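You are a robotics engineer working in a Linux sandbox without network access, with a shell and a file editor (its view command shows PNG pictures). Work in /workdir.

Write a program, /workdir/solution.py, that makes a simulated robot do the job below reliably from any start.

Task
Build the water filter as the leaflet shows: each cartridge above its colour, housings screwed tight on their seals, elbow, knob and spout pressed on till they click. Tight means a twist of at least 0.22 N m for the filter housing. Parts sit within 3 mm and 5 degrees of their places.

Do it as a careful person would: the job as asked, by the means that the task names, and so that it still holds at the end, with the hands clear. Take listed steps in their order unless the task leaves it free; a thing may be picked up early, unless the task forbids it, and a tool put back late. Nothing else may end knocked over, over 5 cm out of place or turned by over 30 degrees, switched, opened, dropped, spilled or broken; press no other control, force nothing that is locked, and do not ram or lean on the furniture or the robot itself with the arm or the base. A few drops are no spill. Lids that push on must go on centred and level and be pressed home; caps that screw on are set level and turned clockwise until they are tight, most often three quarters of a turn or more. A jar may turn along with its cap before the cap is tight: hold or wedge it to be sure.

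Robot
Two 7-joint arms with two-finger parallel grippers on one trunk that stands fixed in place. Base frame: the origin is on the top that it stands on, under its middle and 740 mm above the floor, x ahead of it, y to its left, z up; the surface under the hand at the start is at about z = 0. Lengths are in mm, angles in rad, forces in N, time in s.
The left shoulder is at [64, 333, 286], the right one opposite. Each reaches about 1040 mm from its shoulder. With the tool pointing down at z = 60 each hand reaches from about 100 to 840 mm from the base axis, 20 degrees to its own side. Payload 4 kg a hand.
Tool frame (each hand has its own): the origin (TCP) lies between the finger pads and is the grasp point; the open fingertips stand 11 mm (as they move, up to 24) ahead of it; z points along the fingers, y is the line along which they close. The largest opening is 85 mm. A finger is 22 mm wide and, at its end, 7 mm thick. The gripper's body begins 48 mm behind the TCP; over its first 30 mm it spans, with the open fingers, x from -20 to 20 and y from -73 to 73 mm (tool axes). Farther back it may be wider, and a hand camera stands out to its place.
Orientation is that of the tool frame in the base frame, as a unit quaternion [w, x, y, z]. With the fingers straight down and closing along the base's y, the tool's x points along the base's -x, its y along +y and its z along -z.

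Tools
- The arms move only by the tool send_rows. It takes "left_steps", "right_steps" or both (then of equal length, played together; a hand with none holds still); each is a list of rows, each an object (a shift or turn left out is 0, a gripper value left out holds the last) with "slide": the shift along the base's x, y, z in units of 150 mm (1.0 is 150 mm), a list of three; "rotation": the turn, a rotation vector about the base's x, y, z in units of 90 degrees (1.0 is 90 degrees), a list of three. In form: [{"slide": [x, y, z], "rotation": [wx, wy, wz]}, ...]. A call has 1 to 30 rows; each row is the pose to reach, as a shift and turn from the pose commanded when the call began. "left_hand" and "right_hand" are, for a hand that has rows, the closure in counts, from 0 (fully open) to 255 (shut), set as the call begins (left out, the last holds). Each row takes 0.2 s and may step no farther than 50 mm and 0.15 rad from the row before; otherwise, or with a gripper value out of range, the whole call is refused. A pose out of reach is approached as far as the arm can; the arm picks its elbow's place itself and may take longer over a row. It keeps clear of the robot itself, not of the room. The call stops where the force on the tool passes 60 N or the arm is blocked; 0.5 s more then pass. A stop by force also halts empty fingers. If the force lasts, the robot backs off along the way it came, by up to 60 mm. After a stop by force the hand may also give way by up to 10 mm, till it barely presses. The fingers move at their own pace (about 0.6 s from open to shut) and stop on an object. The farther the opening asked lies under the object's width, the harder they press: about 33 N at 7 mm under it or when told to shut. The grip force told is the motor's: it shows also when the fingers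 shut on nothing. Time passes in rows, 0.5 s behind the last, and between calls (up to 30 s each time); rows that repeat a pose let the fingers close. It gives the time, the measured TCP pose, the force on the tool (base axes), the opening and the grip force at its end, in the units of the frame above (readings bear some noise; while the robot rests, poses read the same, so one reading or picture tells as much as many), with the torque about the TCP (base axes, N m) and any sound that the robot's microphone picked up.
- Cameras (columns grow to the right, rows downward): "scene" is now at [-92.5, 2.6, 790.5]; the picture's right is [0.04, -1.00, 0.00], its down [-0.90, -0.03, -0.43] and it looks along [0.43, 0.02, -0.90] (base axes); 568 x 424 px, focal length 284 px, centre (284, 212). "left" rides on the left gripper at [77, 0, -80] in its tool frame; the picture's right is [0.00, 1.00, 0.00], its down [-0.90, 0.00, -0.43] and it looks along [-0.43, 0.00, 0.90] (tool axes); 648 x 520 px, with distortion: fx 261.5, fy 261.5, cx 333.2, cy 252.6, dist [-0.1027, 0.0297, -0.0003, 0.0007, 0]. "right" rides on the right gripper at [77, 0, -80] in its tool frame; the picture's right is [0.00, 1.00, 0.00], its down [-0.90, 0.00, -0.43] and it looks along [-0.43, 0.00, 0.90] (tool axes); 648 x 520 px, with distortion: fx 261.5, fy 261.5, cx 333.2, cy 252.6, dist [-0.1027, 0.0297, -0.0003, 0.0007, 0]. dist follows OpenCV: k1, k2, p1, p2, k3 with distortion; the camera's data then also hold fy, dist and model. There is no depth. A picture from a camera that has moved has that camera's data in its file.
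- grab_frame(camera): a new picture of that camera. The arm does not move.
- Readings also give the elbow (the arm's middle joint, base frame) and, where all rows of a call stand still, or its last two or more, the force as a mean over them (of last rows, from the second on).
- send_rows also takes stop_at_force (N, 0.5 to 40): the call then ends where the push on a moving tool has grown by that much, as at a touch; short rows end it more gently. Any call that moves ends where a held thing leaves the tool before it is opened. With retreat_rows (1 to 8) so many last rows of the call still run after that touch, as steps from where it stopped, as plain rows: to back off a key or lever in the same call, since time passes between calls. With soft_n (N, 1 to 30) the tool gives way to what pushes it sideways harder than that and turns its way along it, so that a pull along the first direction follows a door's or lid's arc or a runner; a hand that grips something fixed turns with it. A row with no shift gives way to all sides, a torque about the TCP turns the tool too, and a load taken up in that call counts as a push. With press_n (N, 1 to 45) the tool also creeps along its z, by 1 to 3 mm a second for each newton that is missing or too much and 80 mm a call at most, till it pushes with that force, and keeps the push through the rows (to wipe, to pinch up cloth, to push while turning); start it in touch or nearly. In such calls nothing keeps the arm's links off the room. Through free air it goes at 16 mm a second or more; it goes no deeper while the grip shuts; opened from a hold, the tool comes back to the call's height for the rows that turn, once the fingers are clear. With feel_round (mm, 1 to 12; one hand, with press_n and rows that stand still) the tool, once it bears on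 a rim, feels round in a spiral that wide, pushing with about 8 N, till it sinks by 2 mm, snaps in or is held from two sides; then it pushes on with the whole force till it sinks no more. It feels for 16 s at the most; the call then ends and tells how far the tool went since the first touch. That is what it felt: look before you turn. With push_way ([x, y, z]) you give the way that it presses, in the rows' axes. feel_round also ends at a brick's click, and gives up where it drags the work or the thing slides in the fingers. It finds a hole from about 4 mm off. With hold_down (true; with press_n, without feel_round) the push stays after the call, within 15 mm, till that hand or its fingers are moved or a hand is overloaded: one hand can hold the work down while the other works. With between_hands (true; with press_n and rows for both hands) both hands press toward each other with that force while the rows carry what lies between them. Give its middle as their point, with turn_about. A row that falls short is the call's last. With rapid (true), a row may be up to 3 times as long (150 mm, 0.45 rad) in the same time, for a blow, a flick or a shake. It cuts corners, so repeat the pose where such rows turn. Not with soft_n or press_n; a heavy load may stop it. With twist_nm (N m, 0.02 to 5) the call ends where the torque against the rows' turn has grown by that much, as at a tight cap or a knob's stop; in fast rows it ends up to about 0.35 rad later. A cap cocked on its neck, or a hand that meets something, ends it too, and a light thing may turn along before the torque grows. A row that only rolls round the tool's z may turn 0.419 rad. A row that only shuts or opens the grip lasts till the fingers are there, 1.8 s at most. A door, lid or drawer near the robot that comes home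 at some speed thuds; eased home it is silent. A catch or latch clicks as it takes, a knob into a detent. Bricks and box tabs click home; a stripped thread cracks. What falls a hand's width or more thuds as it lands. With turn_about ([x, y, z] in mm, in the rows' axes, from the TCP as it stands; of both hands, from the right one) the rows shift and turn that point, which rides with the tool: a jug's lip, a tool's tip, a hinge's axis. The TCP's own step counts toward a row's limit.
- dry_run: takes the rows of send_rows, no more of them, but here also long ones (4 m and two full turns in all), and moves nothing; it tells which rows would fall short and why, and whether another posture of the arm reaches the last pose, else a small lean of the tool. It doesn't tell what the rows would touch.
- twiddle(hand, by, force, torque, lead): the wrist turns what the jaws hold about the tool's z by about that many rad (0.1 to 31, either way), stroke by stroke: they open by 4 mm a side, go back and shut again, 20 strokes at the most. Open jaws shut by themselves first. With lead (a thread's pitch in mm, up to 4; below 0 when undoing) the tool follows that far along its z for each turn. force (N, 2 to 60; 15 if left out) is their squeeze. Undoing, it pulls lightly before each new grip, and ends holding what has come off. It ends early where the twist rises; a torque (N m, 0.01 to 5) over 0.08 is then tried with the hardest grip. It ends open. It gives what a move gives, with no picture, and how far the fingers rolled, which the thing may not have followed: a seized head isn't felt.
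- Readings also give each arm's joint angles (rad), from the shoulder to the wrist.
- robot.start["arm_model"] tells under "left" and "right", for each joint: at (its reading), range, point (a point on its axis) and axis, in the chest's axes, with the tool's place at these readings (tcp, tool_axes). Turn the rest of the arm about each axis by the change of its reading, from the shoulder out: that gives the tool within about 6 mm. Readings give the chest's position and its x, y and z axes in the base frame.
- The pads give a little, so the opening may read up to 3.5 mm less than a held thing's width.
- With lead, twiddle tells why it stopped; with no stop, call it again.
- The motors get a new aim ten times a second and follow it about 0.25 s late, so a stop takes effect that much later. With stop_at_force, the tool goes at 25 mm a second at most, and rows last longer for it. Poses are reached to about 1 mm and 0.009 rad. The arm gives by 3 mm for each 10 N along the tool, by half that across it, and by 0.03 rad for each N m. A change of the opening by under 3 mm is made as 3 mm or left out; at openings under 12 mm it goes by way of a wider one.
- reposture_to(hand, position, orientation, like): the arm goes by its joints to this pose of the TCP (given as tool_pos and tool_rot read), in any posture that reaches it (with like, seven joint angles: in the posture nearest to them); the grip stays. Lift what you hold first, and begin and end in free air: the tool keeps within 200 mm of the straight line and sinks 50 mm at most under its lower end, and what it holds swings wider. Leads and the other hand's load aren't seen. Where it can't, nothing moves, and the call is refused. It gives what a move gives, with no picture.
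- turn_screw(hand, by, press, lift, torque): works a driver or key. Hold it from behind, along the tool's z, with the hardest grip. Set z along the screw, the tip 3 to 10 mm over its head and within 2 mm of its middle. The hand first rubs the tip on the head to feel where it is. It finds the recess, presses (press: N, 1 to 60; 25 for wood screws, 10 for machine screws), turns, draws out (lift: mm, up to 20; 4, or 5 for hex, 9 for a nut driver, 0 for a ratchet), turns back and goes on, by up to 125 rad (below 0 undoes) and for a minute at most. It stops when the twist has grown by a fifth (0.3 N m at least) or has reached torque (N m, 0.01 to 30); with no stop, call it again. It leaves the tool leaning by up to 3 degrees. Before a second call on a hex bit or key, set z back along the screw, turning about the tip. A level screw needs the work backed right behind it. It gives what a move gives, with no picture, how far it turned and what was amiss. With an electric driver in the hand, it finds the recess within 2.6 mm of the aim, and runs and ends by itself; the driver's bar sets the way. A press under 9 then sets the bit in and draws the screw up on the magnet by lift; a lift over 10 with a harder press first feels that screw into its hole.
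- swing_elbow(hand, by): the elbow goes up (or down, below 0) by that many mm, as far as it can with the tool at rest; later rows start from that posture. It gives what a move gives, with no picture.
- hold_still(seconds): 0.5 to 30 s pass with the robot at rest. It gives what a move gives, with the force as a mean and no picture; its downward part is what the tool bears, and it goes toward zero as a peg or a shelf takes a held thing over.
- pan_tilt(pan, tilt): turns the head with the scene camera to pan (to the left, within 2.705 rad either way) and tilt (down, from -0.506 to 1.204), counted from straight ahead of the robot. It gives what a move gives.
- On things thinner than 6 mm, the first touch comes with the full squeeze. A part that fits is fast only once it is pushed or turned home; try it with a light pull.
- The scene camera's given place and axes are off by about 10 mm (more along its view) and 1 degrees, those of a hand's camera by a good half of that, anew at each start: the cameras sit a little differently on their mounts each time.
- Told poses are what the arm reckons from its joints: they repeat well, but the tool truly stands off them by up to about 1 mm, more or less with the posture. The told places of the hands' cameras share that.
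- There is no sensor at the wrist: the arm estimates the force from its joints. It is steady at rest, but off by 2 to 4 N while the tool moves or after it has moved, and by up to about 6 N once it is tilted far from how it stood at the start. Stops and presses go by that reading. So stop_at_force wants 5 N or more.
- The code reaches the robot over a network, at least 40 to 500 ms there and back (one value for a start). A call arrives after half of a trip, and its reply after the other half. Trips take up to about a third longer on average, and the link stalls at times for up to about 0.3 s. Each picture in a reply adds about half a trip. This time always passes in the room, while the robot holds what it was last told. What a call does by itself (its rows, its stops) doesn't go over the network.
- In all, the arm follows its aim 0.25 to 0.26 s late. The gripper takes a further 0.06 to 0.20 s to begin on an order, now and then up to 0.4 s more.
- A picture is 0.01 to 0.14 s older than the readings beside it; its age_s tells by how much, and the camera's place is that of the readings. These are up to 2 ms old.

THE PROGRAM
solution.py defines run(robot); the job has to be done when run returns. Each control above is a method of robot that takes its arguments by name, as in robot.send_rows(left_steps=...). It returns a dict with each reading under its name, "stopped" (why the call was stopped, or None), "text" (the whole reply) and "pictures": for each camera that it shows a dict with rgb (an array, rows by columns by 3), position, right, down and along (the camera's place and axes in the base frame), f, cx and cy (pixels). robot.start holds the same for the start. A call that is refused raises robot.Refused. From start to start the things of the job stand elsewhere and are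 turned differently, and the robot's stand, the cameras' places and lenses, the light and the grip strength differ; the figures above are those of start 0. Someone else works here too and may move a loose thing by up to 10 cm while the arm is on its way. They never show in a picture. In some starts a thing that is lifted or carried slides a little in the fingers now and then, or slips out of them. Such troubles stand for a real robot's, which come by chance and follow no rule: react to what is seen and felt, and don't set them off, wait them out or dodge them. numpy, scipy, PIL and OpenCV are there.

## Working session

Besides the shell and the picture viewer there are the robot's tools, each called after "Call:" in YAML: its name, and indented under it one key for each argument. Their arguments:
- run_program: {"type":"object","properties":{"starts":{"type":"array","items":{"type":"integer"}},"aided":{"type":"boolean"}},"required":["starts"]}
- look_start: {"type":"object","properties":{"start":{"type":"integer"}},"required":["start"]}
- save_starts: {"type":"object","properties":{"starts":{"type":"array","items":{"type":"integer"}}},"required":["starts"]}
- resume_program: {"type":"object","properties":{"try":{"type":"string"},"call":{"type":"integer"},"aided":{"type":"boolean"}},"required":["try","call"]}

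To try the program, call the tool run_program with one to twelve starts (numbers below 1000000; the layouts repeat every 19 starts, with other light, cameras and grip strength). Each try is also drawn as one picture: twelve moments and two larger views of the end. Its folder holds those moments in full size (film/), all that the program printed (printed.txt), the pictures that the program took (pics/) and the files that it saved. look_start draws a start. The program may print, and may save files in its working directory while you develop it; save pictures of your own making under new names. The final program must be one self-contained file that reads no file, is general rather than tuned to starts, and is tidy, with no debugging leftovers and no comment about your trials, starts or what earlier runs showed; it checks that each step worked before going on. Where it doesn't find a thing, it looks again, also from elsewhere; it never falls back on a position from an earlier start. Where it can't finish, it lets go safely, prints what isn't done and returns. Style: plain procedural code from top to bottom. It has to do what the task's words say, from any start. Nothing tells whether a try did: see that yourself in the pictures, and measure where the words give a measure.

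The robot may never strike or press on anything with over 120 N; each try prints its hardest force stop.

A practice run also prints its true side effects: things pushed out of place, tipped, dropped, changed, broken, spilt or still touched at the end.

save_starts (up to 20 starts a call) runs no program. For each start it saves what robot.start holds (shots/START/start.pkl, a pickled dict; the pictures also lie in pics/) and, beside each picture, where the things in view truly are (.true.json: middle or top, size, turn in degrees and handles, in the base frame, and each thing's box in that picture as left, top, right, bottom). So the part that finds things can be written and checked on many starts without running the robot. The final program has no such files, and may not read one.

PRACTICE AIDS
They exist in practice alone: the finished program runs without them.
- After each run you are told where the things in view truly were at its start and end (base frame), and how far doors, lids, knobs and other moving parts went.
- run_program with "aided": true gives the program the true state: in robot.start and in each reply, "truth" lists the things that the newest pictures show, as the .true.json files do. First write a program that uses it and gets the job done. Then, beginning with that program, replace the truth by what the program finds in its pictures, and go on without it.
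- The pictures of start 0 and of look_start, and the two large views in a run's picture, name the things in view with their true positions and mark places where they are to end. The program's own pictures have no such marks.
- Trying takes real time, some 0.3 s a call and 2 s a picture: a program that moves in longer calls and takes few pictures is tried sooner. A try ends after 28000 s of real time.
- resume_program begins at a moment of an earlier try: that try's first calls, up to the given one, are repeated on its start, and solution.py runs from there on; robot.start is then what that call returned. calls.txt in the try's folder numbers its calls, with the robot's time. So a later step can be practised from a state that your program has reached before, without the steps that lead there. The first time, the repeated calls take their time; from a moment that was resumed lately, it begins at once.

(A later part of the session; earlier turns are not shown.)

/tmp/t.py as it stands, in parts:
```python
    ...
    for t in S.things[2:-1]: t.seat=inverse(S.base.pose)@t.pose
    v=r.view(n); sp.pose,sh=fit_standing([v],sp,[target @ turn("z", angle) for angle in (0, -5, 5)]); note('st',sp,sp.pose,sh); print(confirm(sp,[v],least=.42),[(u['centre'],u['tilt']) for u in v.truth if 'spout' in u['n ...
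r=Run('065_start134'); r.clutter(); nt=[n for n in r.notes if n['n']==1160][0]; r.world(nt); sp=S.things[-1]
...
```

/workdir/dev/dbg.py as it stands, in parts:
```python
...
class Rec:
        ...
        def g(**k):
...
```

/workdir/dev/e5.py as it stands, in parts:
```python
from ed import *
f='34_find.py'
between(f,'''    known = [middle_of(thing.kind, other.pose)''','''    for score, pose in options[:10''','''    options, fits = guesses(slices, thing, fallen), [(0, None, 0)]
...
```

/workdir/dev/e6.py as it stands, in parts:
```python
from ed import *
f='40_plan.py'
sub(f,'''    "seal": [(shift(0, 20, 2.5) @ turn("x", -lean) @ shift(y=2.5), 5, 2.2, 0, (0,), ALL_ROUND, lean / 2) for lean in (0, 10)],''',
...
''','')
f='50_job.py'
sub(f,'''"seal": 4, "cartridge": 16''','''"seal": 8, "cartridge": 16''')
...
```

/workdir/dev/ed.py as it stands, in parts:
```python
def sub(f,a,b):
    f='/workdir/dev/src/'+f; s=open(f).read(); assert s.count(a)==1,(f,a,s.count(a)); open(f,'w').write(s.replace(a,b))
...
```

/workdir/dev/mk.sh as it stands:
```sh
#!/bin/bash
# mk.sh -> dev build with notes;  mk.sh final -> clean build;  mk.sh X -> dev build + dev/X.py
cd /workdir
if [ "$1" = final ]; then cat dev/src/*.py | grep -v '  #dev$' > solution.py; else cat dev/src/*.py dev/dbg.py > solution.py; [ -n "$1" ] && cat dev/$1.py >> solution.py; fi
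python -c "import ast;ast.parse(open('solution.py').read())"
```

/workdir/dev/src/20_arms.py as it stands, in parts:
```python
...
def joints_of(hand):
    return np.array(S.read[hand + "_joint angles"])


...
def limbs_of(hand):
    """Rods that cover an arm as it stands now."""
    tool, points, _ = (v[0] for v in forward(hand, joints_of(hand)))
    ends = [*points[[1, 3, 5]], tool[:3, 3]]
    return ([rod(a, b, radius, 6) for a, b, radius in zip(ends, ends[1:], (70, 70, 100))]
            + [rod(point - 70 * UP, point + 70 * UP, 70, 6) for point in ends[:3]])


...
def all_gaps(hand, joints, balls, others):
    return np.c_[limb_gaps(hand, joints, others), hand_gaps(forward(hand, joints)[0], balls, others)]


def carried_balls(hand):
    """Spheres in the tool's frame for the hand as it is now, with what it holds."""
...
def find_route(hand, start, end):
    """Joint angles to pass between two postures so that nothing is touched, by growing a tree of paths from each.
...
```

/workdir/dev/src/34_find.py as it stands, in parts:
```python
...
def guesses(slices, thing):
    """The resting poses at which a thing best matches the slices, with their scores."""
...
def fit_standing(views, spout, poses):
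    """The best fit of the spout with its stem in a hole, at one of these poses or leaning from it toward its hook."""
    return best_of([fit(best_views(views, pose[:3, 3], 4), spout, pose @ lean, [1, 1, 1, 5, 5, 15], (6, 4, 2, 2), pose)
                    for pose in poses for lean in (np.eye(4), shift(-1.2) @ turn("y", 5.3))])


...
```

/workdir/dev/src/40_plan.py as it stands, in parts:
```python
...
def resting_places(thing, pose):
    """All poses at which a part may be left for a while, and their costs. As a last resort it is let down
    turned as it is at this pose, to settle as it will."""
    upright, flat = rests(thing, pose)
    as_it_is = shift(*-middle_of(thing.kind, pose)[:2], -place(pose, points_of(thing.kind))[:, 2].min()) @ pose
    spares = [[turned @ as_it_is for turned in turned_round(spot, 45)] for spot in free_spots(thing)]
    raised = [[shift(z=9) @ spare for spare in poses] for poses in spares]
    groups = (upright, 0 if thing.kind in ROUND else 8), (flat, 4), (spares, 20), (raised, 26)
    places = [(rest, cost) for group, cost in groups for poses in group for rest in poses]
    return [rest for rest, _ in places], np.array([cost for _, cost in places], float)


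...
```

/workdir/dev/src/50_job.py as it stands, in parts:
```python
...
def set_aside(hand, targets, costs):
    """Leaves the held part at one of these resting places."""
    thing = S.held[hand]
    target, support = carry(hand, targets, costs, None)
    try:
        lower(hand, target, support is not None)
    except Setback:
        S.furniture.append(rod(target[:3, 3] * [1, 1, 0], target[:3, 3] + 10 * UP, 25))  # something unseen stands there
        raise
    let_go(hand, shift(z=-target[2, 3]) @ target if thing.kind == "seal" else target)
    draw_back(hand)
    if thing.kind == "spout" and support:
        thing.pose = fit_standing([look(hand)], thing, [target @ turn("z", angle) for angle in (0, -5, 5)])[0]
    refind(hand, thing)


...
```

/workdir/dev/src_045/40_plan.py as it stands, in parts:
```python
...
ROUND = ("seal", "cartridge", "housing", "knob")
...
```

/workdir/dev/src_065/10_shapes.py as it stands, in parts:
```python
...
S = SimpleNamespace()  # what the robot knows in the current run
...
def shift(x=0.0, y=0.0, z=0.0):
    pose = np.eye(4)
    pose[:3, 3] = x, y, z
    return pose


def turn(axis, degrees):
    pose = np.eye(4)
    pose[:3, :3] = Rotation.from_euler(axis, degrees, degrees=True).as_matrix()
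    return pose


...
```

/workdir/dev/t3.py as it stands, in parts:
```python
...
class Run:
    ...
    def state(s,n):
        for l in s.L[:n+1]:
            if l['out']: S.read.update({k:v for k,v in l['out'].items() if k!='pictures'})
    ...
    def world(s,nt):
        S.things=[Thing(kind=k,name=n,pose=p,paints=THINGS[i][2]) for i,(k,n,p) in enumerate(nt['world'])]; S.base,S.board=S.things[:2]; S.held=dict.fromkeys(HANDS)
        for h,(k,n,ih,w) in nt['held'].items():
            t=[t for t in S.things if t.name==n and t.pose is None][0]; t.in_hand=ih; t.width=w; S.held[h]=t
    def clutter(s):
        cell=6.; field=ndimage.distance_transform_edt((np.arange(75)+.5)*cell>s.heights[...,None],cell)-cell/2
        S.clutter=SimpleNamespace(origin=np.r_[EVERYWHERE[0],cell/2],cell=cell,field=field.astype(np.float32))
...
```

```bash
cd /workdir/dev; cat > /tmp/e.py <<'E'
from ed import *
sub('34_find.py','[1, 1, 1, 5, 5, 15], (6, 4, 2, 2)','[1, 1, 1, 5, 5, 4], (6, 4, 2, 2)')
sub('50_job.py','[target @ turn("z", angle) for angle in (0, -5, 5)])[0]','[target])[0]')
E
PYTHONPATH=. python /tmp/e.py; ./mk.sh; sed -i 's/\[target @ turn("z", angle) for angle in (0, -5, 5)\]/[target]/' /tmp/t.py; python /tmp/t.py | grep -v guess; cd ..; grep -h "" runs/0[56]*_start*/printed.txt | grep -v "^real" | sed 's/^[a-z ]*: //; s/\(white\|black\|orange\) //' | cut -c1-70 | sort | uniq -c | sort -rn | head -40; grep -l "cannot be put" runs/0[56]*_start*/printed.txt
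```

```text
st spout 0.79 [ 142.9 -257.7   72.4] tilt 6.4 yaw -94.5
confirm spout 0.83 [ 142.5 -257.5   72.5] tilt 6.0 yaw -96.5
True [([143.0, -257.0, 74.0], 5)]
st spout 0.65 [182.3 248.3  74.2] tilt 1.4 yaw -178.7
confirm spout 0.63 [182.3 247.2  74.1] tilt 2.5 yaw -179.5
True [([183.0, 247.0, 75.0], 0)]
st spout 0.8 [ 146.1 -258.    72.8] tilt 5.8 yaw -93.6
confirm spout 0.8 [ 147.7 -258.    72.8] tilt 5.6 yaw -89.9
True [([143.0, -258.0, 74.0], 6)]
  standing spout 0.79 [ 143.5 -256.8   73.2] tilt 5.4 yaw -96.9
taken 1.59 True spout 0 [ 143.5 -256.8   73.2] tilt 5.4 yaw -96.9
50.88906121253967
empty spout 0.31 [175.7  41.   71.3] tilt 8.6 yaw -71.5
empty spout 0.27 [ 292.1 -106.4  102.7] tilt 5.7 yaw 82.9
     20 the housing is not where it was
     10 the seal slipped out of the fingers
     10 no clear way for the left arm
      8 the spout cannot be put down as it is held
      8 the cartridge slipped out of the fingers
      8 no grip found for the elbow
      7 no grip found for the spout
      6 the spout is not where it was
      6 the housing does not go down into its place
      6 the cartridge was not found
      6 the cartridge is not where it was
      6 Could not get a view: no clear way for the left arm
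      5 the spout slipped out of the fingers
      4 the spout was not found
      4 the knob is not where it was
      3 the seal does not lie flat round its neck
      3 the right arm does not take the posture asked
      3 the housing slipped out of the fingers
      3 True
      3 Traceback (most recent call last):
      3 Not done: spout
      3   File "<string>", line 22, in run
      3   File "<frozen runpy>", line 88, in _run_code
      3   File "<frozen runpy>", line 203, in _run_module_as_main
      3     pick_up(k,move.pick); set_aside(move.pick.hand,move.targets,move.c
      2 the housing does not come tight
      2 no clear way for the right arm
      2 Could not get a view: the right arm does not take the posture asked
      2 AttributeError: 'NoneType' object has no attribute 'pick'
      2               ^^^^^^^^^
      1 up 6 [339.2, 49.1, 81.2] [-1.5, -1.8, -1.2] [0.22, -0.28, -0.39] pop [
      1 up 5 [340.1, 49.3, 76.0] [0.5, -1.4, -10.5] [0.0, -0.34, -0.43] None [
      1 up 4 [340.7, 49.5, 75.9] [2.3, -1.8, -8.6] [0.0, -0.35, -0.36] None [(
      1 up 3 [340.8, 49.4, 75.9] [2.3, -1.8, -6.5] [0.05, -0.23, -0.41] None [
      1 up 2 [340.8, 49.4, 75.8] [2.1, -1.6, -4.3] [0.1, -0.21, -0.38] None [(
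      1 up 1 [340.8, 49.4, 75.8] [1.0, -0.9, -1.6] [0.08, -0.21, -0.38] None [
      1 tw 2.0 [ 0.81  0.25  0.81  2.38 -0.31  0.61  1.37] [140.1, 257.1, 692.
      1 tw 2.0 [ 0.49  0.21  0.42  2.37 -0.15  0.59  1.52] [142.1, 293.1, 697.
runs/065_start126/printed.txt
```

```bash
cd /workdir/dev; cat > /tmp/e.py <<'E'
from ed import *
sub('40_plan.py','''    raised = [[shift(z=9) @ spare for spare in poses] for poses in spares]
    groups = (upright, 0 if thing.kind in ROUND else 8), (flat, 4), (spares, 20), (raised, 26)
''','''    groups = [(upright, 0 if thing.kind in ROUND else 8), (flat, 4)]
    groups += [([[shift(z=z) @ spare for spare in poses] for poses in spares], 20 + 0.7 * z) for z in (0, 9, 20)]
''')
E
PYTHONPATH=. python /tmp/e.py; ./mk.sh; cd ..; grep SETBACK runs/065_start*/dbg.txt | sed 's#runs/065_start##; s#/dbg.txt:# #' | awk '{$3="";$5="";print}' | uniq -f3 | cut -c1-110; cat runs/062_start*/printed.txt | sort | uniq -c
```

```text
126 258  506.4  the seal slipped out of the fingers
126 342  682.6  the seal does not lie flat round its neck
126 434  873.5  the seal slipped out of the fingers
126 1189  2553.8  the spout does not go down into its place
126 1191  2559.5  the spout cannot be put down as it is held
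128 435  776.3  the housing is not where it was
130 190  344.1  the seal does not lie flat round its neck
130 294  518.3  the seal slipped out of the fingers
130 1096  2141.5  the spout is not where it was
132 275  411.3  the seal does not lie flat round its neck
132 1134  1949.6  the spout slipped out of the fingers
134 457  822.8  the housing is not where it was
134 1000  1876.5  the spout slipped out of the fingers
134 1106  2084.5  the spout is not where it was
134 1198  2255.1  no grip found for the spout
135 782  1477.3  the knob did not click
135 787  1484.7  the knob is not where it was
      4 Could not get a view: no clear way for the left arm
      1 black cartridge: the black cartridge slipped out of the fingers
      6 housing: the housing is not where it was
      1 orange cartridge: the orange cartridge slipped out of the fingers
      3 seal: the seal slipped out of the fingers
      1 spout: the spout was not gripped as meant
      3 white cartridge: the white cartridge slipped out of the fingers
```

```bash
cd /workdir; awk '$1>=1088 && $1<=1140' runs/065_start130/dbg.txt | grep -v guess | cut -c1-170; echo; awk '$1>=170 && $1<=192' runs/065_start130/dbg.txt | cut -c1-170; echo;  awk '$1>=255 && $1<=276' runs/065_start132/dbg.txt | cut -c1-170; echo;  awk '$1>=325 && $1<=343' runs/065_start126/dbg.txt | cut -c1-170
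```

```text
1088 p1088 2117.1 confirm filter base 0.83 at 364.2,361.6,25.1 tilt 0.0 yaw -0.4 | err 0.2,1.6,0.1 true tilt 0 yaw -90.0
1088 p1088 2117.1 seated elbow 0.00 at 356.3,504.6,57.1 tilt 0.0 yaw 179.6 | err 0.3,1.6,0.1 true tilt 0 yaw -87.0
1088 p1088 2117.1 move spout left (0, 90, 180, 270) open 47.0 last False cost 13.5
1096 p1096 2141.5 confirm spout 0.42 at 365.6,24.5,8.5 tilt 93.6 yaw 42.4 | err -1.4,-3.5,-0.5 true tilt 94 yaw -35.0
1096 p1096 2141.5 SETBACK the spout is not where it was
1139 p1139 2211.6 taken 1.21 False spout 0.00 at 366.1,27.7,8.0 tilt 95.0 yaw 42.8 | err -0.9,-0.3,-1.0 true tilt 94 yaw -35.0
1139 p1139 2211.6 refound spout 0.00 at 366.1,27.7,8.0 tilt 95.0 yaw 42.8 | err -0.9,-0.3,-1.0 true tilt 94 yaw -35.0
1139 p1139 2211.6 move spout left (0, 90, 180, 270) open 47.0 last False cost 13.7

 174 p174  314.4 confirm filter base 0.71 at 364.6,359.9,25.0 tilt 0.0 yaw -0.2 | err -0.4,-0.1,0.0 true tilt 0 yaw -90.0
 174 p174  314.4 flat 0.46 seal 0.62 at 364.4,444.4,46.1 tilt 18.2 yaw -75.2 | err 3.4,6.4,-1.9 true tilt 25 yaw -118.0
 183 p183  330.8 confirm filter base 0.73 at 365.1,359.1,25.0 tilt 0.0 yaw -0.1 | err 0.1,-0.9,0.0 true tilt 0 yaw -90.0
 183 p183  330.8 flat 0.49 seal 0.77 at 365.2,440.0,46.4 tilt 30.1 yaw 107.1 | err 0.2,1.0,-1.6 true tilt 24 yaw -130.0
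 190 p190  344.1 confirm filter base 0.76 at 364.7,359.1,25.0 tilt 0.0 yaw -0.0 | err -0.3,-0.9,0.0 true tilt 0 yaw -90.0
 190 p190  344.1 flat 0.57 seal 0.71 at 362.2,444.4,48.7 tilt 20.2 yaw -28.0 | err -2.8,6.4,0.7 true tilt 24 yaw -132.0
 190 p190  344.1 SETBACK the seal does not lie flat round its neck

 261 p261  384.2 confirm filter base 0.85 at 316.2,10.3,25.0 tilt 0.0 yaw 0.1 | err 1.2,0.3,0.0 true tilt 0 yaw -90.0
 261 p261  384.2 flat 0.45 seal 0.93 at 319.8,-72.5,47.9 tilt 23.3 yaw -148.4 | err 0.8,0.5,0.9 true tilt 24 yaw -59.0
 266 p261  396.4   send_rows left {'stop_at_force': 10} p [317.3, -74.6, 62.6] F [0.0, -0.9, 0.4] w 46.0  stopped in row 8 (left hand): the force on the tool changed by a
 268 p268  398.3 confirm filter base 0.86 at 316.2,10.1,25.0 tilt 0.0 yaw 0.1 | err 1.2,0.1,0.0 true tilt 0 yaw -90.0
 268 p268  398.3 flat 0.46 seal 0.96 at 319.6,-73.1,48.0 tilt 23.2 yaw -147.8 | err 0.6,0.9,1.0 true tilt 24 yaw -59.0
 275 p275  411.3 confirm filter base 0.87 at 316.1,10.4,25.0 tilt 0.0 yaw 0.2 | err 1.1,0.4,0.0 true tilt 0 yaw -90.0
 275 p275  411.3 flat 0.41 seal 0.96 at 319.7,-72.7,47.5 tilt 22.7 yaw -147.4 | err 0.7,1.3,0.5 true tilt 23 yaw -59.0
 275 p275  411.3 SETBACK the seal does not lie flat round its neck

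 328 p328  650.2 confirm filter base 0.90 at 364.8,259.7,25.0 tilt 0.0 yaw -0.1 | err -0.2,-0.3,0.0 true tilt 0 yaw -90.0
 328 p328  650.2 flat 0.50 seal 0.86 at 367.7,258.9,46.7 tilt 23.1 yaw -178.5 | err -0.3,-0.1,-0.3 true tilt 23 yaw -100.0
 331 p328  659.5   send_rows left {'stop_at_force': 10} p [365.4, 259.5, 77.8] F [-0.9, -1.3, 2.6] w 38.1  stopped in row 12 (left hand): the force on the tool changed by
 335 p335  665.8 confirm filter base 0.88 at 364.7,259.6,25.0 tilt 0.0 yaw -0.1 | err -0.3,-0.4,0.0 true tilt 0 yaw -90.0
 335 p335  665.8 flat 0.51 seal 0.96 at 368.3,257.7,47.0 tilt 23.0 yaw 131.5 | err -0.7,-0.3,0.0 true tilt 24 yaw -104.0
 338 p335  676.5   send_rows left {'stop_at_force': 10} p [364.3, 259.4, 77.7] F [1.0, 0.7, 3.2] w 38.1  stopped in row 12 (left hand): the force on the tool changed by a
 342 p342  682.6 confirm filter base 0.89 at 365.0,259.8,25.0 tilt 0.0 yaw -0.0 | err 0.0,-0.2,0.0 true tilt 0 yaw -90.0
 342 p342  682.6 flat 0.51 seal 0.89 at 367.8,258.2,46.9 tilt 22.9 yaw -176.0 | err -0.2,-0.8,-0.1 true tilt 23 yaw -104.0
 342 p342  682.6 SETBACK the seal does not lie flat round its neck
```

```bash
cd /workdir/dev; cat > /tmp/t.py <<'E'
import time
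exec(open('/workdir/dev/t3.py').read())
r=Run('065_start134'); r.clutter(); nt=[n for n in r.notes if n['n']==1106][0]; r.world(nt); S.things[-1].pose=None; h='right'
end=np.array(r.L[1125]['args']['like'])
for n in (1106,1107):
  for k in range(3):
    r.state(n); t0=time.time(); route=[joints_of(h),*find_route(h,joints_of(h),end)]
    rows=np.vstack([np.linspace(a,b,40) for a,b in zip(route,route[1:])]); g=all_gaps(h,rows,carried_balls(h),limbs_of('left'))
    print(n,len(route),'%.1fs'%(time.time()-t0),'limb',g[:,:25].min().round(),'hand',g[:,25:].min().round())
E
python /tmp/t.py; cat a3.py | head -40
```

```text
1106 5 1.0s limb 8.0 hand 36.0
1106 3 2.8s limb 8.0 hand 29.0
1106 4 3.2s limb 7.0 hand 21.0
1107 5 1.5s limb -13.0 hand 13.0
1107 3 1.5s limb -13.0 hand 6.0
1107 5 4.0s limb -13.0 hand 10.0
# offline job on a surveyed world
exec(open('t3.py').read())
def wload(k):
    f=f'worlds/{k}.pkl'
    if not os.path.exists(f):
        d=sorted(g for g in glob.glob('/workdir/runs/027_start*') if int(g.split('start')[1])%19==k)[0]
        n=pickle.load(open(d+'/notes.pkl','rb')); L=pickle.load(open(d+'/log.pkl','rb')); rd={}
        for l in L:
            if l['out']: rd.update({a:b for a,b in l['out'].items() if a!='pictures'})
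        pickle.dump(dict(world=[x for x in n['notes'] if x['text']=='found'][-1]['world'],heights=n['heights'],wall=n['wall'],base_place=n['base_place'],read=rd,start=L[0]['out']),open(f,'wb'))
    w=pickle.load(open(f,'rb')); r=R(); r.start=w['start']; begin(r); S.read=dict(w['read']); S.wall=w['wall']; S.base_place=w['base_place']
    for t,(a,b,p) in zip(S.things,w['world']): t.pose=p
    r.heights=w['heights']; Run.clutter(r); S.heights=w['heights']; x=S.base_place[0]; S.furniture=[block((x+380,-900,0),(1200,900,1200))]
def offline(k,verbose=False):
    wload(k); out=[]; T=0
    for name,pl in steps_of_job(['white','black','orange']):
        parts=[p for p in S.things if p.name==name and p.seat is None]
        goals=lambda: turned_round(S.base.pose@pl) if parts[0].kind in ROUND else [S.base.pose@pl]
        s=name[:5]+':'; t0=time.process_time()
        for _ in range(6):
            try: part,m=next_move(parts,goals)
            except Setback as e: s+='FAIL'; part=parts[0]; break
            put=choose_put(m.pick.hand,part,inverse(m.pick.hold),m.pick.grip.width,m.targets,m.costs)
            s+=f'{m.pick.hand[0]}{m.pick.grip.tilt}({m.cost:.0f})'; S.read[m.pick.hand+'_joint angles']=put.joints
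            if m.last: break
            part.pose=put.target; parts=[part] if part in parts else parts; s+='<'+part.name[:5]+'>' if part not in parts else ''
        part.pose=S.base.pose@pl@shift(z={'seal':-18,'housing':-6}.get(part.kind,0)); part.seat=pl; dt=time.process_time()-t0
        out.append(s+(f'[{dt:.0f}s]' if dt>8 else ''))
    print(k,' '.join(out),flush=True)
if __name__=='__main__':
    for k in sys.argv[1:]: offline(int(k))
```

```bash
cd /workdir/dev; ./mk.sh; cp -r src src_066
```

```text
(no output)
```

Call:
run_program:
  starts: [136,137,138,139,140,141,142,143,144,145,146,147]
  aided: true

```text
start 136: the program ran to its end; ended at 1969 s after 1039 calls; force stops 0; side effects: none; picture: runs/066_start136/film.png
truly, at the start (base frame, mm): housing seal middle [263.0, 391.0, 19.0], turned -90.0 degrees; sediment cartridge middle [451.0, 277.0, 40.0], turned -165.0 degrees; housing seal middle [264.0, 306.0, 19.0], turned -90.0 degrees; carbon cartridge middle [180.0, 290.0, 40.0], turned 166.0 degrees; housing seal middle [264.0, 221.0, 19.0], turned -90.0 degrees; mineral cartridge middle [405.0, 102.0, 40.0], turned -176.0 degrees; filter housing middle [69.0, 552.0, 26.0], turned -115.0 degrees; filter housing middle [237.0, 627.0, 26.0], turned 101.0 degrees; filter housing middle [446.0, 635.0, 26.0], turned -72.0 degrees; inlet elbow middle [448.0, 347.0, 8.0], turned 104.0 degrees; swivel spout middle [224.0, 79.0, 9.0], turned 47.0 degrees; tap cover middle [400.0, -35.0, 19.0], turned -90.0 degrees; knurled clamp ring middle [320.0, -40.0, 12.0], turned -90.0 degrees; new tap cartridge middle [243.0, -45.0, 37.0], turned -90.0 degrees; tap handle middle [450.0, -145.0, 13.0], turned -90.0 degrees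; slip washer middle [240.0, -110.0, 3.0], turned -90.0 degrees
truly, at the end (base frame, mm): sediment cartridge middle [364.0, 445.0, 74.0], turned -155.0 degrees; housing seal middle [365.0, 361.0, 36.0], turned -90.0 degrees; carbon cartridge middle [364.0, 361.0, 74.0], turned 146.0 degrees; housing seal middle [365.0, 275.0, 36.0], turned -93.0 degrees; mineral cartridge middle [365.0, 275.0, 74.0], turned -159.0 degrees; filter housing middle [364.0, 276.0, 85.0], turned 96.0 degrees; filter housing middle [365.0, 361.0, 85.0], turned -158.0 degrees; filter housing middle [365.0, 446.0, 85.0], turned 127.0 degrees; inlet elbow middle [357.0, 504.0, 57.0], turned -91.0 degrees; valve knob middle [340.0, 218.0, 50.0], turned -133.0 degrees; swivel spout middle [366.0, 215.0, 101.0], turned -89.0 degrees
housing: the elbow is not where it was
real 2769 cpu 384

start 137: the program ran to its end; ended at 2089 s after 1004 calls; force stops 0; side effects: none; picture: runs/066_start137/film.png
truly, at the start (base frame, mm): housing seal middle [206.0, 131.0, 19.0], turned -93.0 degrees; sediment cartridge middle [168.0, -257.0, 40.0], turned 29.0 degrees; housing seal middle [202.0, 46.0, 19.0], turned -93.0 degrees; carbon cartridge middle [465.0, 76.0, 40.0], turned -53.0 degrees; housing seal middle [198.0, -39.0, 19.0], turned -93.0 degrees; mineral cartridge middle [318.0, -172.0, 40.0], turned 124.0 degrees; filter housing middle [460.0, 175.0, 26.0], turned -85.0 degrees; filter housing middle [90.0, 200.0, 26.0], turned -68.0 degrees; filter housing middle [413.0, 300.0, 26.0], turned -93.0 degrees; inlet elbow middle [313.0, 413.0, 8.0], turned 31.0 degrees; valve knob middle [460.0, -122.0, 12.0], turned -25.0 degrees; swivel spout middle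 [206.0, -134.0, 12.0], turned -94.0 degrees; filter base middle [365.0, 60.0, 25.0], turned -90.0 degrees; filter leaflet middle [612.0, 78.0, 133.0], turned -89.0 degrees; seal board middle [202.0, 46.0, 12.0], turned -93.0 degrees
truly, at the end (base frame, mm): housing seal middle [365.0, 61.0, 36.0], turned -35.0 degrees; sediment cartridge middle [365.0, 145.0, 74.0], turned 82.0 degrees; housing seal middle [364.0, 145.0, 36.0], turned -26.0 degrees; carbon cartridge middle [364.0, 60.0, 74.0], turned -46.0 degrees; housing seal middle [365.0, -25.0, 36.0], turned -125.0 degrees; mineral cartridge middle [364.0, -25.0, 74.0], turned 147.0 degrees; filter housing middle [364.0, -25.0, 85.0], turned 47.0 degrees; filter housing middle [365.0, 145.0, 85.0], turned 112.0 degrees; filter housing middle [365.0, 60.0, 85.0], turned 161.0 degrees; inlet elbow middle [356.0, 203.0, 57.0], turned -90.0 degrees; valve knob middle [340.0, -83.0, 50.0], turned 7.0 degrees; swivel spout middle [366.0, -85.0, 101.0], turned -90.0 degrees
seal: the seal does not lie flat round its neck
real 2933 cpu 435

start 138: the program ran to its end; ended at 2224 s after 1096 calls; force stops 0; side effects: none; picture: runs/066_start138/film.png
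truly, at the start (base frame, mm): housing seal middle [249.0, 151.0, 19.0], turned -89.0 degrees; sediment cartridge middle [136.0, 12.0, 40.0], turned 61.0 degrees; housing seal middle [251.0, 66.0, 19.0], turned -89.0 degrees; carbon cartridge middle [174.0, -157.0, 40.0], turned 36.0 degrees; housing seal middle [253.0, -19.0, 19.0], turned -89.0 degrees; mineral cartridge middle [252.0, -164.0, 40.0], turned 157.0 degrees; filter housing middle [202.0, 408.0, 26.0], turned -37.0 degrees; filter housing middle [140.0, 125.0, 26.0], turned 68.0 degrees; filter housing middle [372.0, 378.0, 26.0], turned -2.0 degrees; inlet elbow middle [461.0, 290.0, 8.0], turned -116.0 degrees; valve knob middle [160.0, -91.0, 12.0], turned 24.0 degrees; swivel spout middle [481.0, 4.0, 9.0], turned -120.0 degrees; filter base middle [365.0, 60.0, 25.0], turned -90.0 degrees; seal board middle [251.0, 66.0, 12.0], turned -89.0 degrees; filter leaflet middle [609.0, 60.0, 133.0], turned -90.0 degrees; tap cover middle [400.0, -335.0, 19.0], turned -90.0 degrees
truly, at the end (base frame, mm): sediment cartridge middle [366.0, 145.0, 74.0], turned 111.0 degrees; carbon cartridge middle [365.0, 60.0, 74.0], turned 66.0 degrees; housing seal middle [365.0, 60.0, 36.0], turned -59.0 degrees; mineral cartridge middle [364.0, -25.0, 74.0], turned 157.0 degrees; filter housing middle [365.0, 145.0, 85.0], turned 79.0 degrees; filter housing middle [365.0, 60.0, 85.0], turned -109.0 degrees; filter housing middle [365.0, -25.0, 85.0], turned 178.0 degrees; inlet elbow middle [357.0, 203.0, 57.0], turned -90.0 degrees; valve knob middle [340.0, -83.0, 50.0], turned 58.0 degrees; swivel spout middle [366.0, -85.0, 101.0], turned -90.0 degrees
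housing: the housing is not where it was
real 3012 cpu 468

start 139: the program ran to its end; ended at 2146 s after 1086 calls; force stops 0; side effects: none; picture: runs/066_start139/film.png
truly, at the start (base frame, mm): housing seal middle [245.0, 159.0, 19.0], turned -85.0 degrees; sediment cartridge middle [466.0, 32.0, 40.0], turned -56.0 degrees; housing seal middle [253.0, 74.0, 19.0], turned -85.0 degrees; carbon cartridge middle [457.0, -37.0, 40.0], turned -64.0 degrees; housing seal middle [261.0, -10.0, 19.0], turned -85.0 degrees; mineral cartridge middle [167.0, 189.0, 40.0], turned 163.0 degrees; filter housing middle [427.0, 382.0, 26.0], turned 69.0 degrees; filter housing middle [248.0, 343.0, 26.0], turned 98.0 degrees; filter housing middle [269.0, 458.0, 26.0], turned 41.0 degrees; inlet elbow middle [465.0, 442.0, 8.0], turned -85.0 degrees; valve knob middle [402.0, -169.0, 12.0], turned -65.0 degrees; swivel spout middle [466.0, -116.0, 9.0], turned -140.0 degrees; filter base middle [365.0, 110.0, 25.0], turned -90.0 degrees; seal board middle [253.0, 74.0, 12.0], turned -85.0 degrees; filter leaflet middle [609.0, 110.0, 133.0], turned -90.0 degrees; tap cover middle [400.0, -285.0, 19.0], turned -90.0 degrees
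truly, at the end (base frame, mm): sediment cartridge middle [365.0, 195.0, 74.0], turned -3.0 degrees; carbon cartridge middle [366.0, 110.0, 74.0], turned -60.0 degrees; mineral cartridge middle [366.0, 25.0, 74.0], turned 128.0 degrees; filter housing middle [365.0, 25.0, 85.0], turned 46.0 degrees; filter housing middle [365.0, 195.0, 85.0], turned -94.0 degrees; filter housing middle [365.0, 110.0, 85.0], turned -118.0 degrees; inlet elbow middle [356.0, 253.0, 57.0], turned -89.0 degrees; valve knob middle [341.0, -33.0, 50.0], turned -32.0 degrees; swivel spout middle [367.0, -37.0, 101.0], turned -86.0 degrees
housing: the housing is not where it was
real 2969 cpu 434

start 140: the program ran to its end; ended at 2126 s after 1079 calls; force stops 0; side effects: none; picture: runs/066_start140/film.png
truly, at the start (base frame, mm): housing seal middle [259.0, 87.0, 19.0], turned -95.0 degrees; sediment cartridge middle [440.0, -222.0, 40.0], turned 141.0 degrees; housing seal middle [251.0, 3.0, 19.0], turned -95.0 degrees; carbon cartridge middle [75.0, -200.0, 40.0], turned -174.0 degrees; housing seal middle [244.0, -82.0, 19.0], turned -95.0 degrees; mineral cartridge middle [451.0, -15.0, 40.0], turned 119.0 degrees; filter housing middle [399.0, 299.0, 26.0], turned 140.0 degrees; filter housing middle [377.0, 418.0, 26.0], turned -110.0 degrees; filter housing middle [197.0, 302.0, 26.0], turned -49.0 degrees; inlet elbow middle [248.0, 192.0, 9.0], turned 52.0 degrees; valve knob middle [319.0, -246.0, 12.0], turned -57.0 degrees; swivel spout middle [160.0, 70.0, 9.0], turned 17.0 degrees; filter leaflet middle [609.0, 60.0, 133.0], turned -90.0 degrees; filter base middle [365.0, 60.0, 25.0], turned -90.0 degrees; seal board middle [251.0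, 3.0, 12.0], turned -95.0 degrees; tap cover middle [400.0, -335.0, 19.0], turned -90.0 degrees
truly, at the end (base frame, mm): housing seal middle [362.0, 145.0, 36.0], turned -67.0 degrees; sediment cartridge middle [363.0, 145.0, 74.0], turned -173.0 degrees; housing seal middle [363.0, 60.0, 36.0], turned -62.0 degrees; carbon cartridge middle [363.0, 61.0, 74.0], turned -121.0 degrees; housing seal middle [363.0, -25.0, 36.0], turned -68.0 degrees; mineral cartridge middle [363.0, -24.0, 74.0], turned 106.0 degrees; filter housing middle [363.0, -25.0, 85.0], turned -163.0 degrees; filter housing middle [363.0, 60.0, 85.0], turned 7.0 degrees; filter housing middle [363.0, 145.0, 85.0], turned 130.0 degrees; inlet elbow middle [354.0, 203.0, 57.0], turned -90.0 degrees; valve knob middle [339.0, -83.0, 50.0], turned -62.0 degrees; swivel spout middle [365.0, -85.0, 101.0], turned -89.0 degrees
housing: no clear way for the left arm
spout: the spout did not click
spout: the spout is not where it was
real 3078 cpu 490

start 141: the program ran to its end; ended at 2303 s after 1219 calls; force stops 0; side effects: none; picture: runs/066_start141/film.png
truly, at the start (base frame, mm): housing seal middle [222.0, 162.0, 19.0], turned -86.0 degrees; sediment cartridge middle [395.0, -168.0, 40.0], turned -13.0 degrees; housing seal middle [228.0, 78.0, 19.0], turned -86.0 degrees; carbon cartridge middle [113.0, -53.0, 40.0], turned -97.0 degrees; housing seal middle [233.0, -7.0, 19.0], turned -86.0 degrees; mineral cartridge middle [454.0, -16.0, 40.0], turned -169.0 degrees; filter housing middle [179.0, 319.0, 26.0], turned 28.0 degrees; filter housing middle [441.0, 399.0, 26.0], turned -60.0 degrees; filter housing middle [316.0, 407.0, 26.0], turned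 145.0 degrees; inlet elbow middle [341.0, 294.0, 8.0], turned -56.0 degrees; valve knob middle [366.0, -248.0, 12.0], turned 32.0 degrees; swivel spout middle [276.0, -237.0, 9.0], turned -166.0 degrees; filter base middle [365.0, 60.0, 25.0], turned -90.0 degrees; filter leaflet middle [607.0, 84.0, 133.0], turned -87.0 degrees; seal board middle [228.0, 78.0, 12.0], turned -86.0 degrees
truly, at the end (base frame, mm): housing seal middle [366.0, -25.0, 36.0], turned -67.0 degrees; sediment cartridge middle [365.0, 145.0, 74.0], turned 21.0 degrees; carbon cartridge middle [365.0, 60.0, 74.0], turned -162.0 degrees; mineral cartridge middle [365.0, -25.0, 74.0], turned -151.0 degrees; filter housing middle [365.0, 60.0, 85.0], turned 80.0 degrees; filter housing middle [365.0, 145.0, 85.0], turned 111.0 degrees; filter housing middle [365.0, -25.0, 85.0], turned 80.0 degrees; inlet elbow middle [356.0, 203.0, 57.0], turned -89.0 degrees; valve knob middle [341.0, -83.0, 50.0], turned -32.0 degrees; swivel spout middle [366.0, -85.0, 101.0], turned -89.0 degrees
seal: the seal slipped out of the fingers
housing: the housing is not where it was
housing: the housing slipped out of the fingers
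real 3124 cpu 472

start 142: the program ran to its end; ended at 2085 s after 1093 calls; force stops 0; side effects: none; picture: runs/066_start142/film.png
truly, at the start (base frame, mm): housing seal middle [256.0, 164.0, 19.0], turned -91.0 degrees; sediment cartridge middle [42.0, -188.0, 40.0], turned 129.0 degrees; housing seal middle [254.0, 79.0, 19.0], turned -91.0 degrees; carbon cartridge middle [146.0, -1.0, 40.0], turned 163.0 degrees; housing seal middle [253.0, -6.0, 19.0], turned -91.0 degrees; mineral cartridge middle [452.0, 205.0, 40.0], turned 147.0 degrees; filter housing middle [348.0, 316.0, 26.0], turned 180.0 degrees; filter housing middle [140.0, 197.0, 26.0], turned 55.0 degrees; filter housing middle [191.0, 365.0, 26.0], turned 33.0 degrees; inlet elbow middle [265.0, 433.0, 8.0], turned 150.0 degrees; valve knob middle [428.0, -153.0, 12.0], turned 20.0 degrees; swivel spout middle [112.0, -147.0, 9.0], turned 48.0 degrees; filter base middle [365.0, 60.0, 25.0], turned -90.0 degrees; seal board middle [254.0, 79.0, 12.0], turned -91.0 degrees; filter leaflet middle [605.0, 116.0, 133.0], turned -94.0 degrees
truly, at the end (base frame, mm): housing seal middle [366.0, -25.0, 36.0], turned -91.0 degrees; sediment cartridge middle [363.0, 146.0, 74.0], turned -170.0 degrees; housing seal middle [363.0, 146.0, 36.0], turned -64.0 degrees; carbon cartridge middle [364.0, 60.0, 74.0], turned -152.0 degrees; housing seal middle [364.0, 60.0, 36.0], turned -58.0 degrees; mineral cartridge middle [365.0, -24.0, 74.0], turned 130.0 degrees; filter housing middle [363.0, 146.0, 85.0], turned 158.0 degrees; filter housing middle [365.0, -24.0, 85.0], turned 113.0 degrees; filter housing middle [364.0, 61.0, 85.0], turned 142.0 degrees;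 inlet elbow middle [354.0, 203.0, 57.0], turned -88.0 degrees; valve knob middle [342.0, -83.0, 50.0], turned -30.0 degrees; swivel spout middle [367.0, -84.0, 101.0], turned -90.0 degrees
housing: the housing is not where it was
real 2937 cpu 423

start 143: the program ran to its end; ended at 2045 s after 1039 calls; force stops 0; side effects: none; picture: runs/066_start143/film.png
truly, at the start (base frame, mm): housing seal middle [195.0, 295.0, 19.0], turned -90.0 degrees; sediment cartridge middle [113.0, -3.0, 40.0], turned -119.0 degrees; housing seal middle [195.0, 210.0, 19.0], turned -90.0 degrees; carbon cartridge middle [72.0, -132.0, 40.0], turned -10.0 degrees; housing seal middle [195.0, 125.0, 19.0], turned -90.0 degrees; mineral cartridge middle [252.0, 11.0, 40.0], turned -89.0 degrees; filter housing middle [262.0, 431.0, 26.0], turned -93.0 degrees; filter housing middle [405.0, 548.0, 26.0], turned -110.0 degrees; filter housing middle [119.0, 465.0, 26.0], turned 51.0 degrees; inlet elbow middle [217.0, 592.0, 8.0], turned 94.0 degrees; valve knob middle [75.0, 198.0, 12.0], turned -154.0 degrees; swivel spout middle [306.0, -25.0, 9.0], turned -142.0 degrees; filter leaflet middle [496.0, 166.0, 133.0], turned -91.0 degrees; filter base middle [315.0, 210.0, 25.0], turned -90.0 degrees; tap cover middle [350.0, -185.0, 19.0], turned -90.0 degrees; seal board middle [195.0, 210.0, 12.0], turned -90.0 degrees
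truly, at the end (base frame, mm): housing seal middle [314.0, 210.0, 36.0], turned -127.0 degrees; sediment cartridge middle [314.0, 296.0, 74.0], turned -91.0 degrees; housing seal middle [314.0, 296.0, 36.0], turned -92.0 degrees; carbon cartridge middle [315.0, 211.0, 74.0], turned 36.0 degrees; housing seal middle [315.0, 126.0, 36.0], turned -126.0 degrees; mineral cartridge middle [315.0, 125.0, 74.0], turned -65.0 degrees; filter housing middle [315.0, 126.0, 85.0], turned 159.0 degrees; filter housing middle [315.0, 296.0, 85.0], turned 165.0 degrees; filter housing middle [315.0, 211.0, 85.0], turned 62.0 degrees; inlet elbow middle [306.0, 354.0, 57.0], turned -91.0 degrees; valve knob middle [291.0, 67.0, 50.0], turned 177.0 degrees; swivel spout middle [317.0, 66.0, 101.0], turned -90.0 degrees
real 2796 cpu 391

start 144: the program ran to its end; ended at 2150 s after 1013 calls; force stops 0; side effects: none; picture: runs/066_start144/film.png
truly, at the start (base frame, mm): housing seal middle [249.0, 166.0, 19.0], turned -93.0 degrees; sediment cartridge middle [447.0, -6.0, 40.0], turned -99.0 degrees; housing seal middle [245.0, 81.0, 19.0], turned -93.0 degrees; carbon cartridge middle [475.0, 162.0, 40.0], turned 100.0 degrees; housing seal middle [241.0, -4.0, 19.0], turned -93.0 degrees; mineral cartridge middle [332.0, -108.0, 40.0], turned 110.0 degrees; filter housing middle [239.0, 407.0, 26.0], turned 103.0 degrees; filter housing middle [444.0, 356.0, 26.0], turned -93.0 degrees; filter housing middle [414.0, 468.0, 26.0], turned -16.0 degrees; inlet elbow middle [144.0, 17.0, 8.0], turned 135.0 degrees; valve knob middle [194.0, -148.0, 12.0], turned -132.0 degrees; swivel spout middle [299.0, -188.0, 9.0], turned 98.0 degrees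; filter base middle [365.0, 110.0, 25.0], turned -90.0 degrees; seal board middle [245.0, 81.0, 12.0], turned -93.0 degrees; filter leaflet middle [621.0, 121.0, 133.0], turned -90.0 degrees; tap cover middle [400.0, -285.0, 19.0], turned -90.0 degrees
truly, at the end (base frame, mm): housing seal middle [365.0, 110.0, 36.0], turned -62.0 degrees; sediment cartridge middle [365.0, 195.0, 74.0], turned -64.0 degrees; housing seal middle [364.0, 195.0, 36.0], turned -63.0 degrees; carbon cartridge middle [365.0, 110.0, 74.0], turned 75.0 degrees; housing seal middle [364.0, 25.0, 36.0], turned -66.0 degrees; mineral cartridge middle [365.0, 25.0, 74.0], turned 142.0 degrees; filter housing middle [365.0, 25.0, 85.0], turned -136.0 degrees; filter housing middle [365.0, 195.0, 85.0], turned 83.0 degrees; filter housing middle [365.0, 110.0, 85.0], turned -94.0 degrees; inlet elbow middle [356.0, 253.0, 57.0], turned -89.0 degrees; valve knob middle [341.0, -33.0, 50.0], turned -150.0 degrees; swivel spout middle [366.0, -35.0, 101.0], turned -89.0 degrees
knob: the knob slipped out of the fingers
real 2868 cpu 391

start 145: the program ran to its end; ended at 2095 s after 1032 calls; force stops 0; side effects: none; picture: runs/066_start145/film.png
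truly, at the start (base frame, mm): housing seal middle [259.0, 341.0, 19.0], turned -97.0 degrees; sediment cartridge middle [231.0, -17.0, 40.0], turned -178.0 degrees; housing seal middle [249.0, 257.0, 19.0], turned -97.0 degrees; carbon cartridge middle [58.0, 140.0, 40.0], turned 47.0 degrees; housing seal middle [238.0, 172.0, 19.0], turned -97.0 degrees; mineral cartridge middle [468.0, 354.0, 40.0], turned -8.0 degrees; filter housing middle [337.0, 494.0, 26.0], turned 5.0 degrees; filter housing middle [140.0, 494.0, 26.0], turned 20.0 degrees; filter housing middle [459.0, 435.0, 26.0], turned -23.0 degrees; inlet elbow middle [473.0, 514.0, 8.0], turned 41.0 degrees; valve knob middle [146.0, 278.0, 12.0], turned -61.0 degrees; swivel spout middle [448.0, 43.0, 9.0], turned 21.0 degrees; tap cover middle [400.0, -135.0, 19.0], turned -90.0 degrees; knurled clamp ring middle [320.0, -140.0, 12.0], turned -90.0 degrees; new tap cartridge middle [243.0, -145.0, 37.0], turned -90.0 degrees; filter base middle [365.0, 260.0, 25.0], turned -90.0 degrees
truly, at the end (base frame, mm): sediment cartridge middle [365.0, 345.0, 74.0], turned -86.0 degrees; carbon cartridge middle [365.0, 260.0, 74.0], turned 17.0 degrees; housing seal middle [365.0, 175.0, 36.0], turned -77.0 degrees; mineral cartridge middle [365.0, 175.0, 74.0], turned -26.0 degrees; filter housing middle [365.0, 260.0, 85.0], turned -30.0 degrees; filter housing middle [365.0, 345.0, 85.0], turned 106.0 degrees; filter housing middle [365.0, 175.0, 85.0], turned 168.0 degrees; inlet elbow middle [356.0, 403.0, 57.0], turned -90.0 degrees; valve knob middle [341.0, 117.0, 50.0], turned -123.0 degrees; swivel spout middle [366.0, 115.0, 101.0], turned -90.0 degrees
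housing: the housing is not where it was
spout: the spout is not where it was
real 2934 cpu 430

start 146: the program ran to its end; ended at 951 s after 481 calls; force stops 0; side effects: none; picture: runs/066_start146/film.png
truly, at the start (base frame, mm): housing seal middle [206.0, 182.0, 19.0], turned -89.0 degrees; sediment cartridge middle [273.0, -163.0, 40.0], turned 15.0 degrees; housing seal middle [208.0, 97.0, 19.0], turned -89.0 degrees; carbon cartridge middle [36.0, -102.0, 40.0], turned 139.0 degrees; housing seal middle [209.0, 12.0, 19.0], turned -89.0 degrees; mineral cartridge middle [98.0, -10.0, 40.0], turned -78.0 degrees; filter housing middle [274.0, 348.0, 26.0], turned -154.0 degrees; filter housing middle [232.0, 451.0, 26.0], turned -19.0 degrees; filter housing middle [512.0, 392.0, 26.0], turned 164.0 degrees; inlet elbow middle [334.0, 494.0, 8.0], turned 110.0 degrees; valve knob middle [132.0, -144.0, 12.0], turned 168.0 degrees; swivel spout middle [383.0, 29.0, 9.0], turned 77.0 degrees; filter base middle [315.0, 110.0, 25.0], turned -90.0 degrees; filter leaflet middle [567.0, 96.0, 133.0], turned -87.0 degrees; seal board middle [208.0, 97.0, 12.0], turned -89.0 degrees; tap cover middle [350.0, -285.0, 19.0], turned -90.0 degrees
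truly, at the end (base frame, mm): housing seal middle [315.0, 111.0, 42.0], turned -59.0 degrees; sediment cartridge middle [273.0, -163.0, 40.0], turned 15.0 degrees; housing seal middle [315.0, 196.0, 37.0], turned 29.0 degrees; carbon cartridge middle [36.0, -102.0, 40.0], turned 139.0 degrees; housing seal middle [209.0, 11.0, 19.0], turned -89.0 degrees; mineral cartridge middle [98.0, -10.0, 40.0], turned -78.0 degrees; filter housing middle [274.0, 348.0, 26.0], turned -154.0 degrees; filter housing middle [232.0, 451.0, 26.0], turned -19.0 degrees; filter housing middle [512.0, 392.0, 26.0], turned 164.0 degrees; inlet elbow middle [334.0, 494.0, 8.0], turned 110.0 degrees; valve knob middle [132.0, -144.0, 12.0], turned 168.0 degrees; swivel spout middle [377.0, 346.0, 9.0], turned 102.0 degrees
seal: the seal slipped out of the fingers
seal: no grip found for the seal
seal: no grip found for the seal
seal: no grip found for the seal
seal: no grip found for the seal
seal: no grip found for the seal
seal: no grip found for the seal
seal: no grip found for the seal
seal: no grip found for the seal
Not done: seal, seal, white cartridge, black cartridge, orange cartridge, housing, housing, housing, knob, elbow, spout
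real 1939 cpu 395

start 147: the program ran to its end; ended at 1825 s after 983 calls; force stops 0; side effects: none; picture: runs/066_start147/film.png
truly, at the start (base frame, mm): housing seal middle [247.0, 342.0, 19.0], turned -89.0 degrees; sediment cartridge middle [442.0, 113.0, 40.0], turned 0.0 degrees; housing seal middle [248.0, 257.0, 19.0], turned -89.0 degrees; carbon cartridge middle [341.0, -9.0, 40.0], turned 151.0 degrees; housing seal middle [249.0, 172.0, 19.0], turned -89.0 degrees; mineral cartridge middle [456.0, 42.0, 40.0], turned 47.0 degrees; filter housing middle [324.0, 599.0, 26.0], turned -70.0 degrees; filter housing middle [143.0, 477.0, 26.0], turned -151.0 degrees; filter housing middle [265.0, 490.0, 26.0], turned 171.0 degrees; inlet elbow middle [161.0, 253.0, 8.0], turned 153.0 degrees; valve knob middle [332.0, -82.0, 12.0], turned -156.0 degrees; swivel spout middle [140.0, 98.0, 9.0], turned 75.0 degrees; tap cover middle [400.0, -135.0, 19.0], turned -90.0 degrees; knurled clamp ring middle [320.0, -140.0, 12.0], turned -90.0 degrees; new tap cartridge middle [243.0, -145.0, 37.0], turned -90.0 degrees; tap handle middle [450.0, -245.0, 13.0], turned -90.0 degrees
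truly, at the end (base frame, mm): housing seal middle [364.0, 261.0, 36.0], turned 0.0 degrees; sediment cartridge middle [364.0, 345.0, 74.0], turned 41.0 degrees; housing seal middle [365.0, 345.0, 36.0], turned -56.0 degrees; carbon cartridge middle [364.0, 260.0, 74.0], turned -158.0 degrees; housing seal middle [365.0, 175.0, 36.0], turned -62.0 degrees; mineral cartridge middle [365.0, 175.0, 74.0], turned 69.0 degrees; filter housing middle [364.0, 345.0, 85.0], turned 139.0 degrees; filter housing middle [365.0, 175.0, 85.0], turned 144.0 degrees; filter housing middle [364.0, 260.0, 85.0], turned 160.0 degrees; inlet elbow middle [356.0, 403.0, 57.0], turned -90.0 degrees; valve knob middle [341.0, 117.0, 50.0], turned -33.0 degrees; swivel spout middle [366.0, 115.0, 101.0], turned -90.0 degrees
seal: the seal slipped out of the fingers
seal: the seal slipped out of the fingers
real 3048 cpu 512
```

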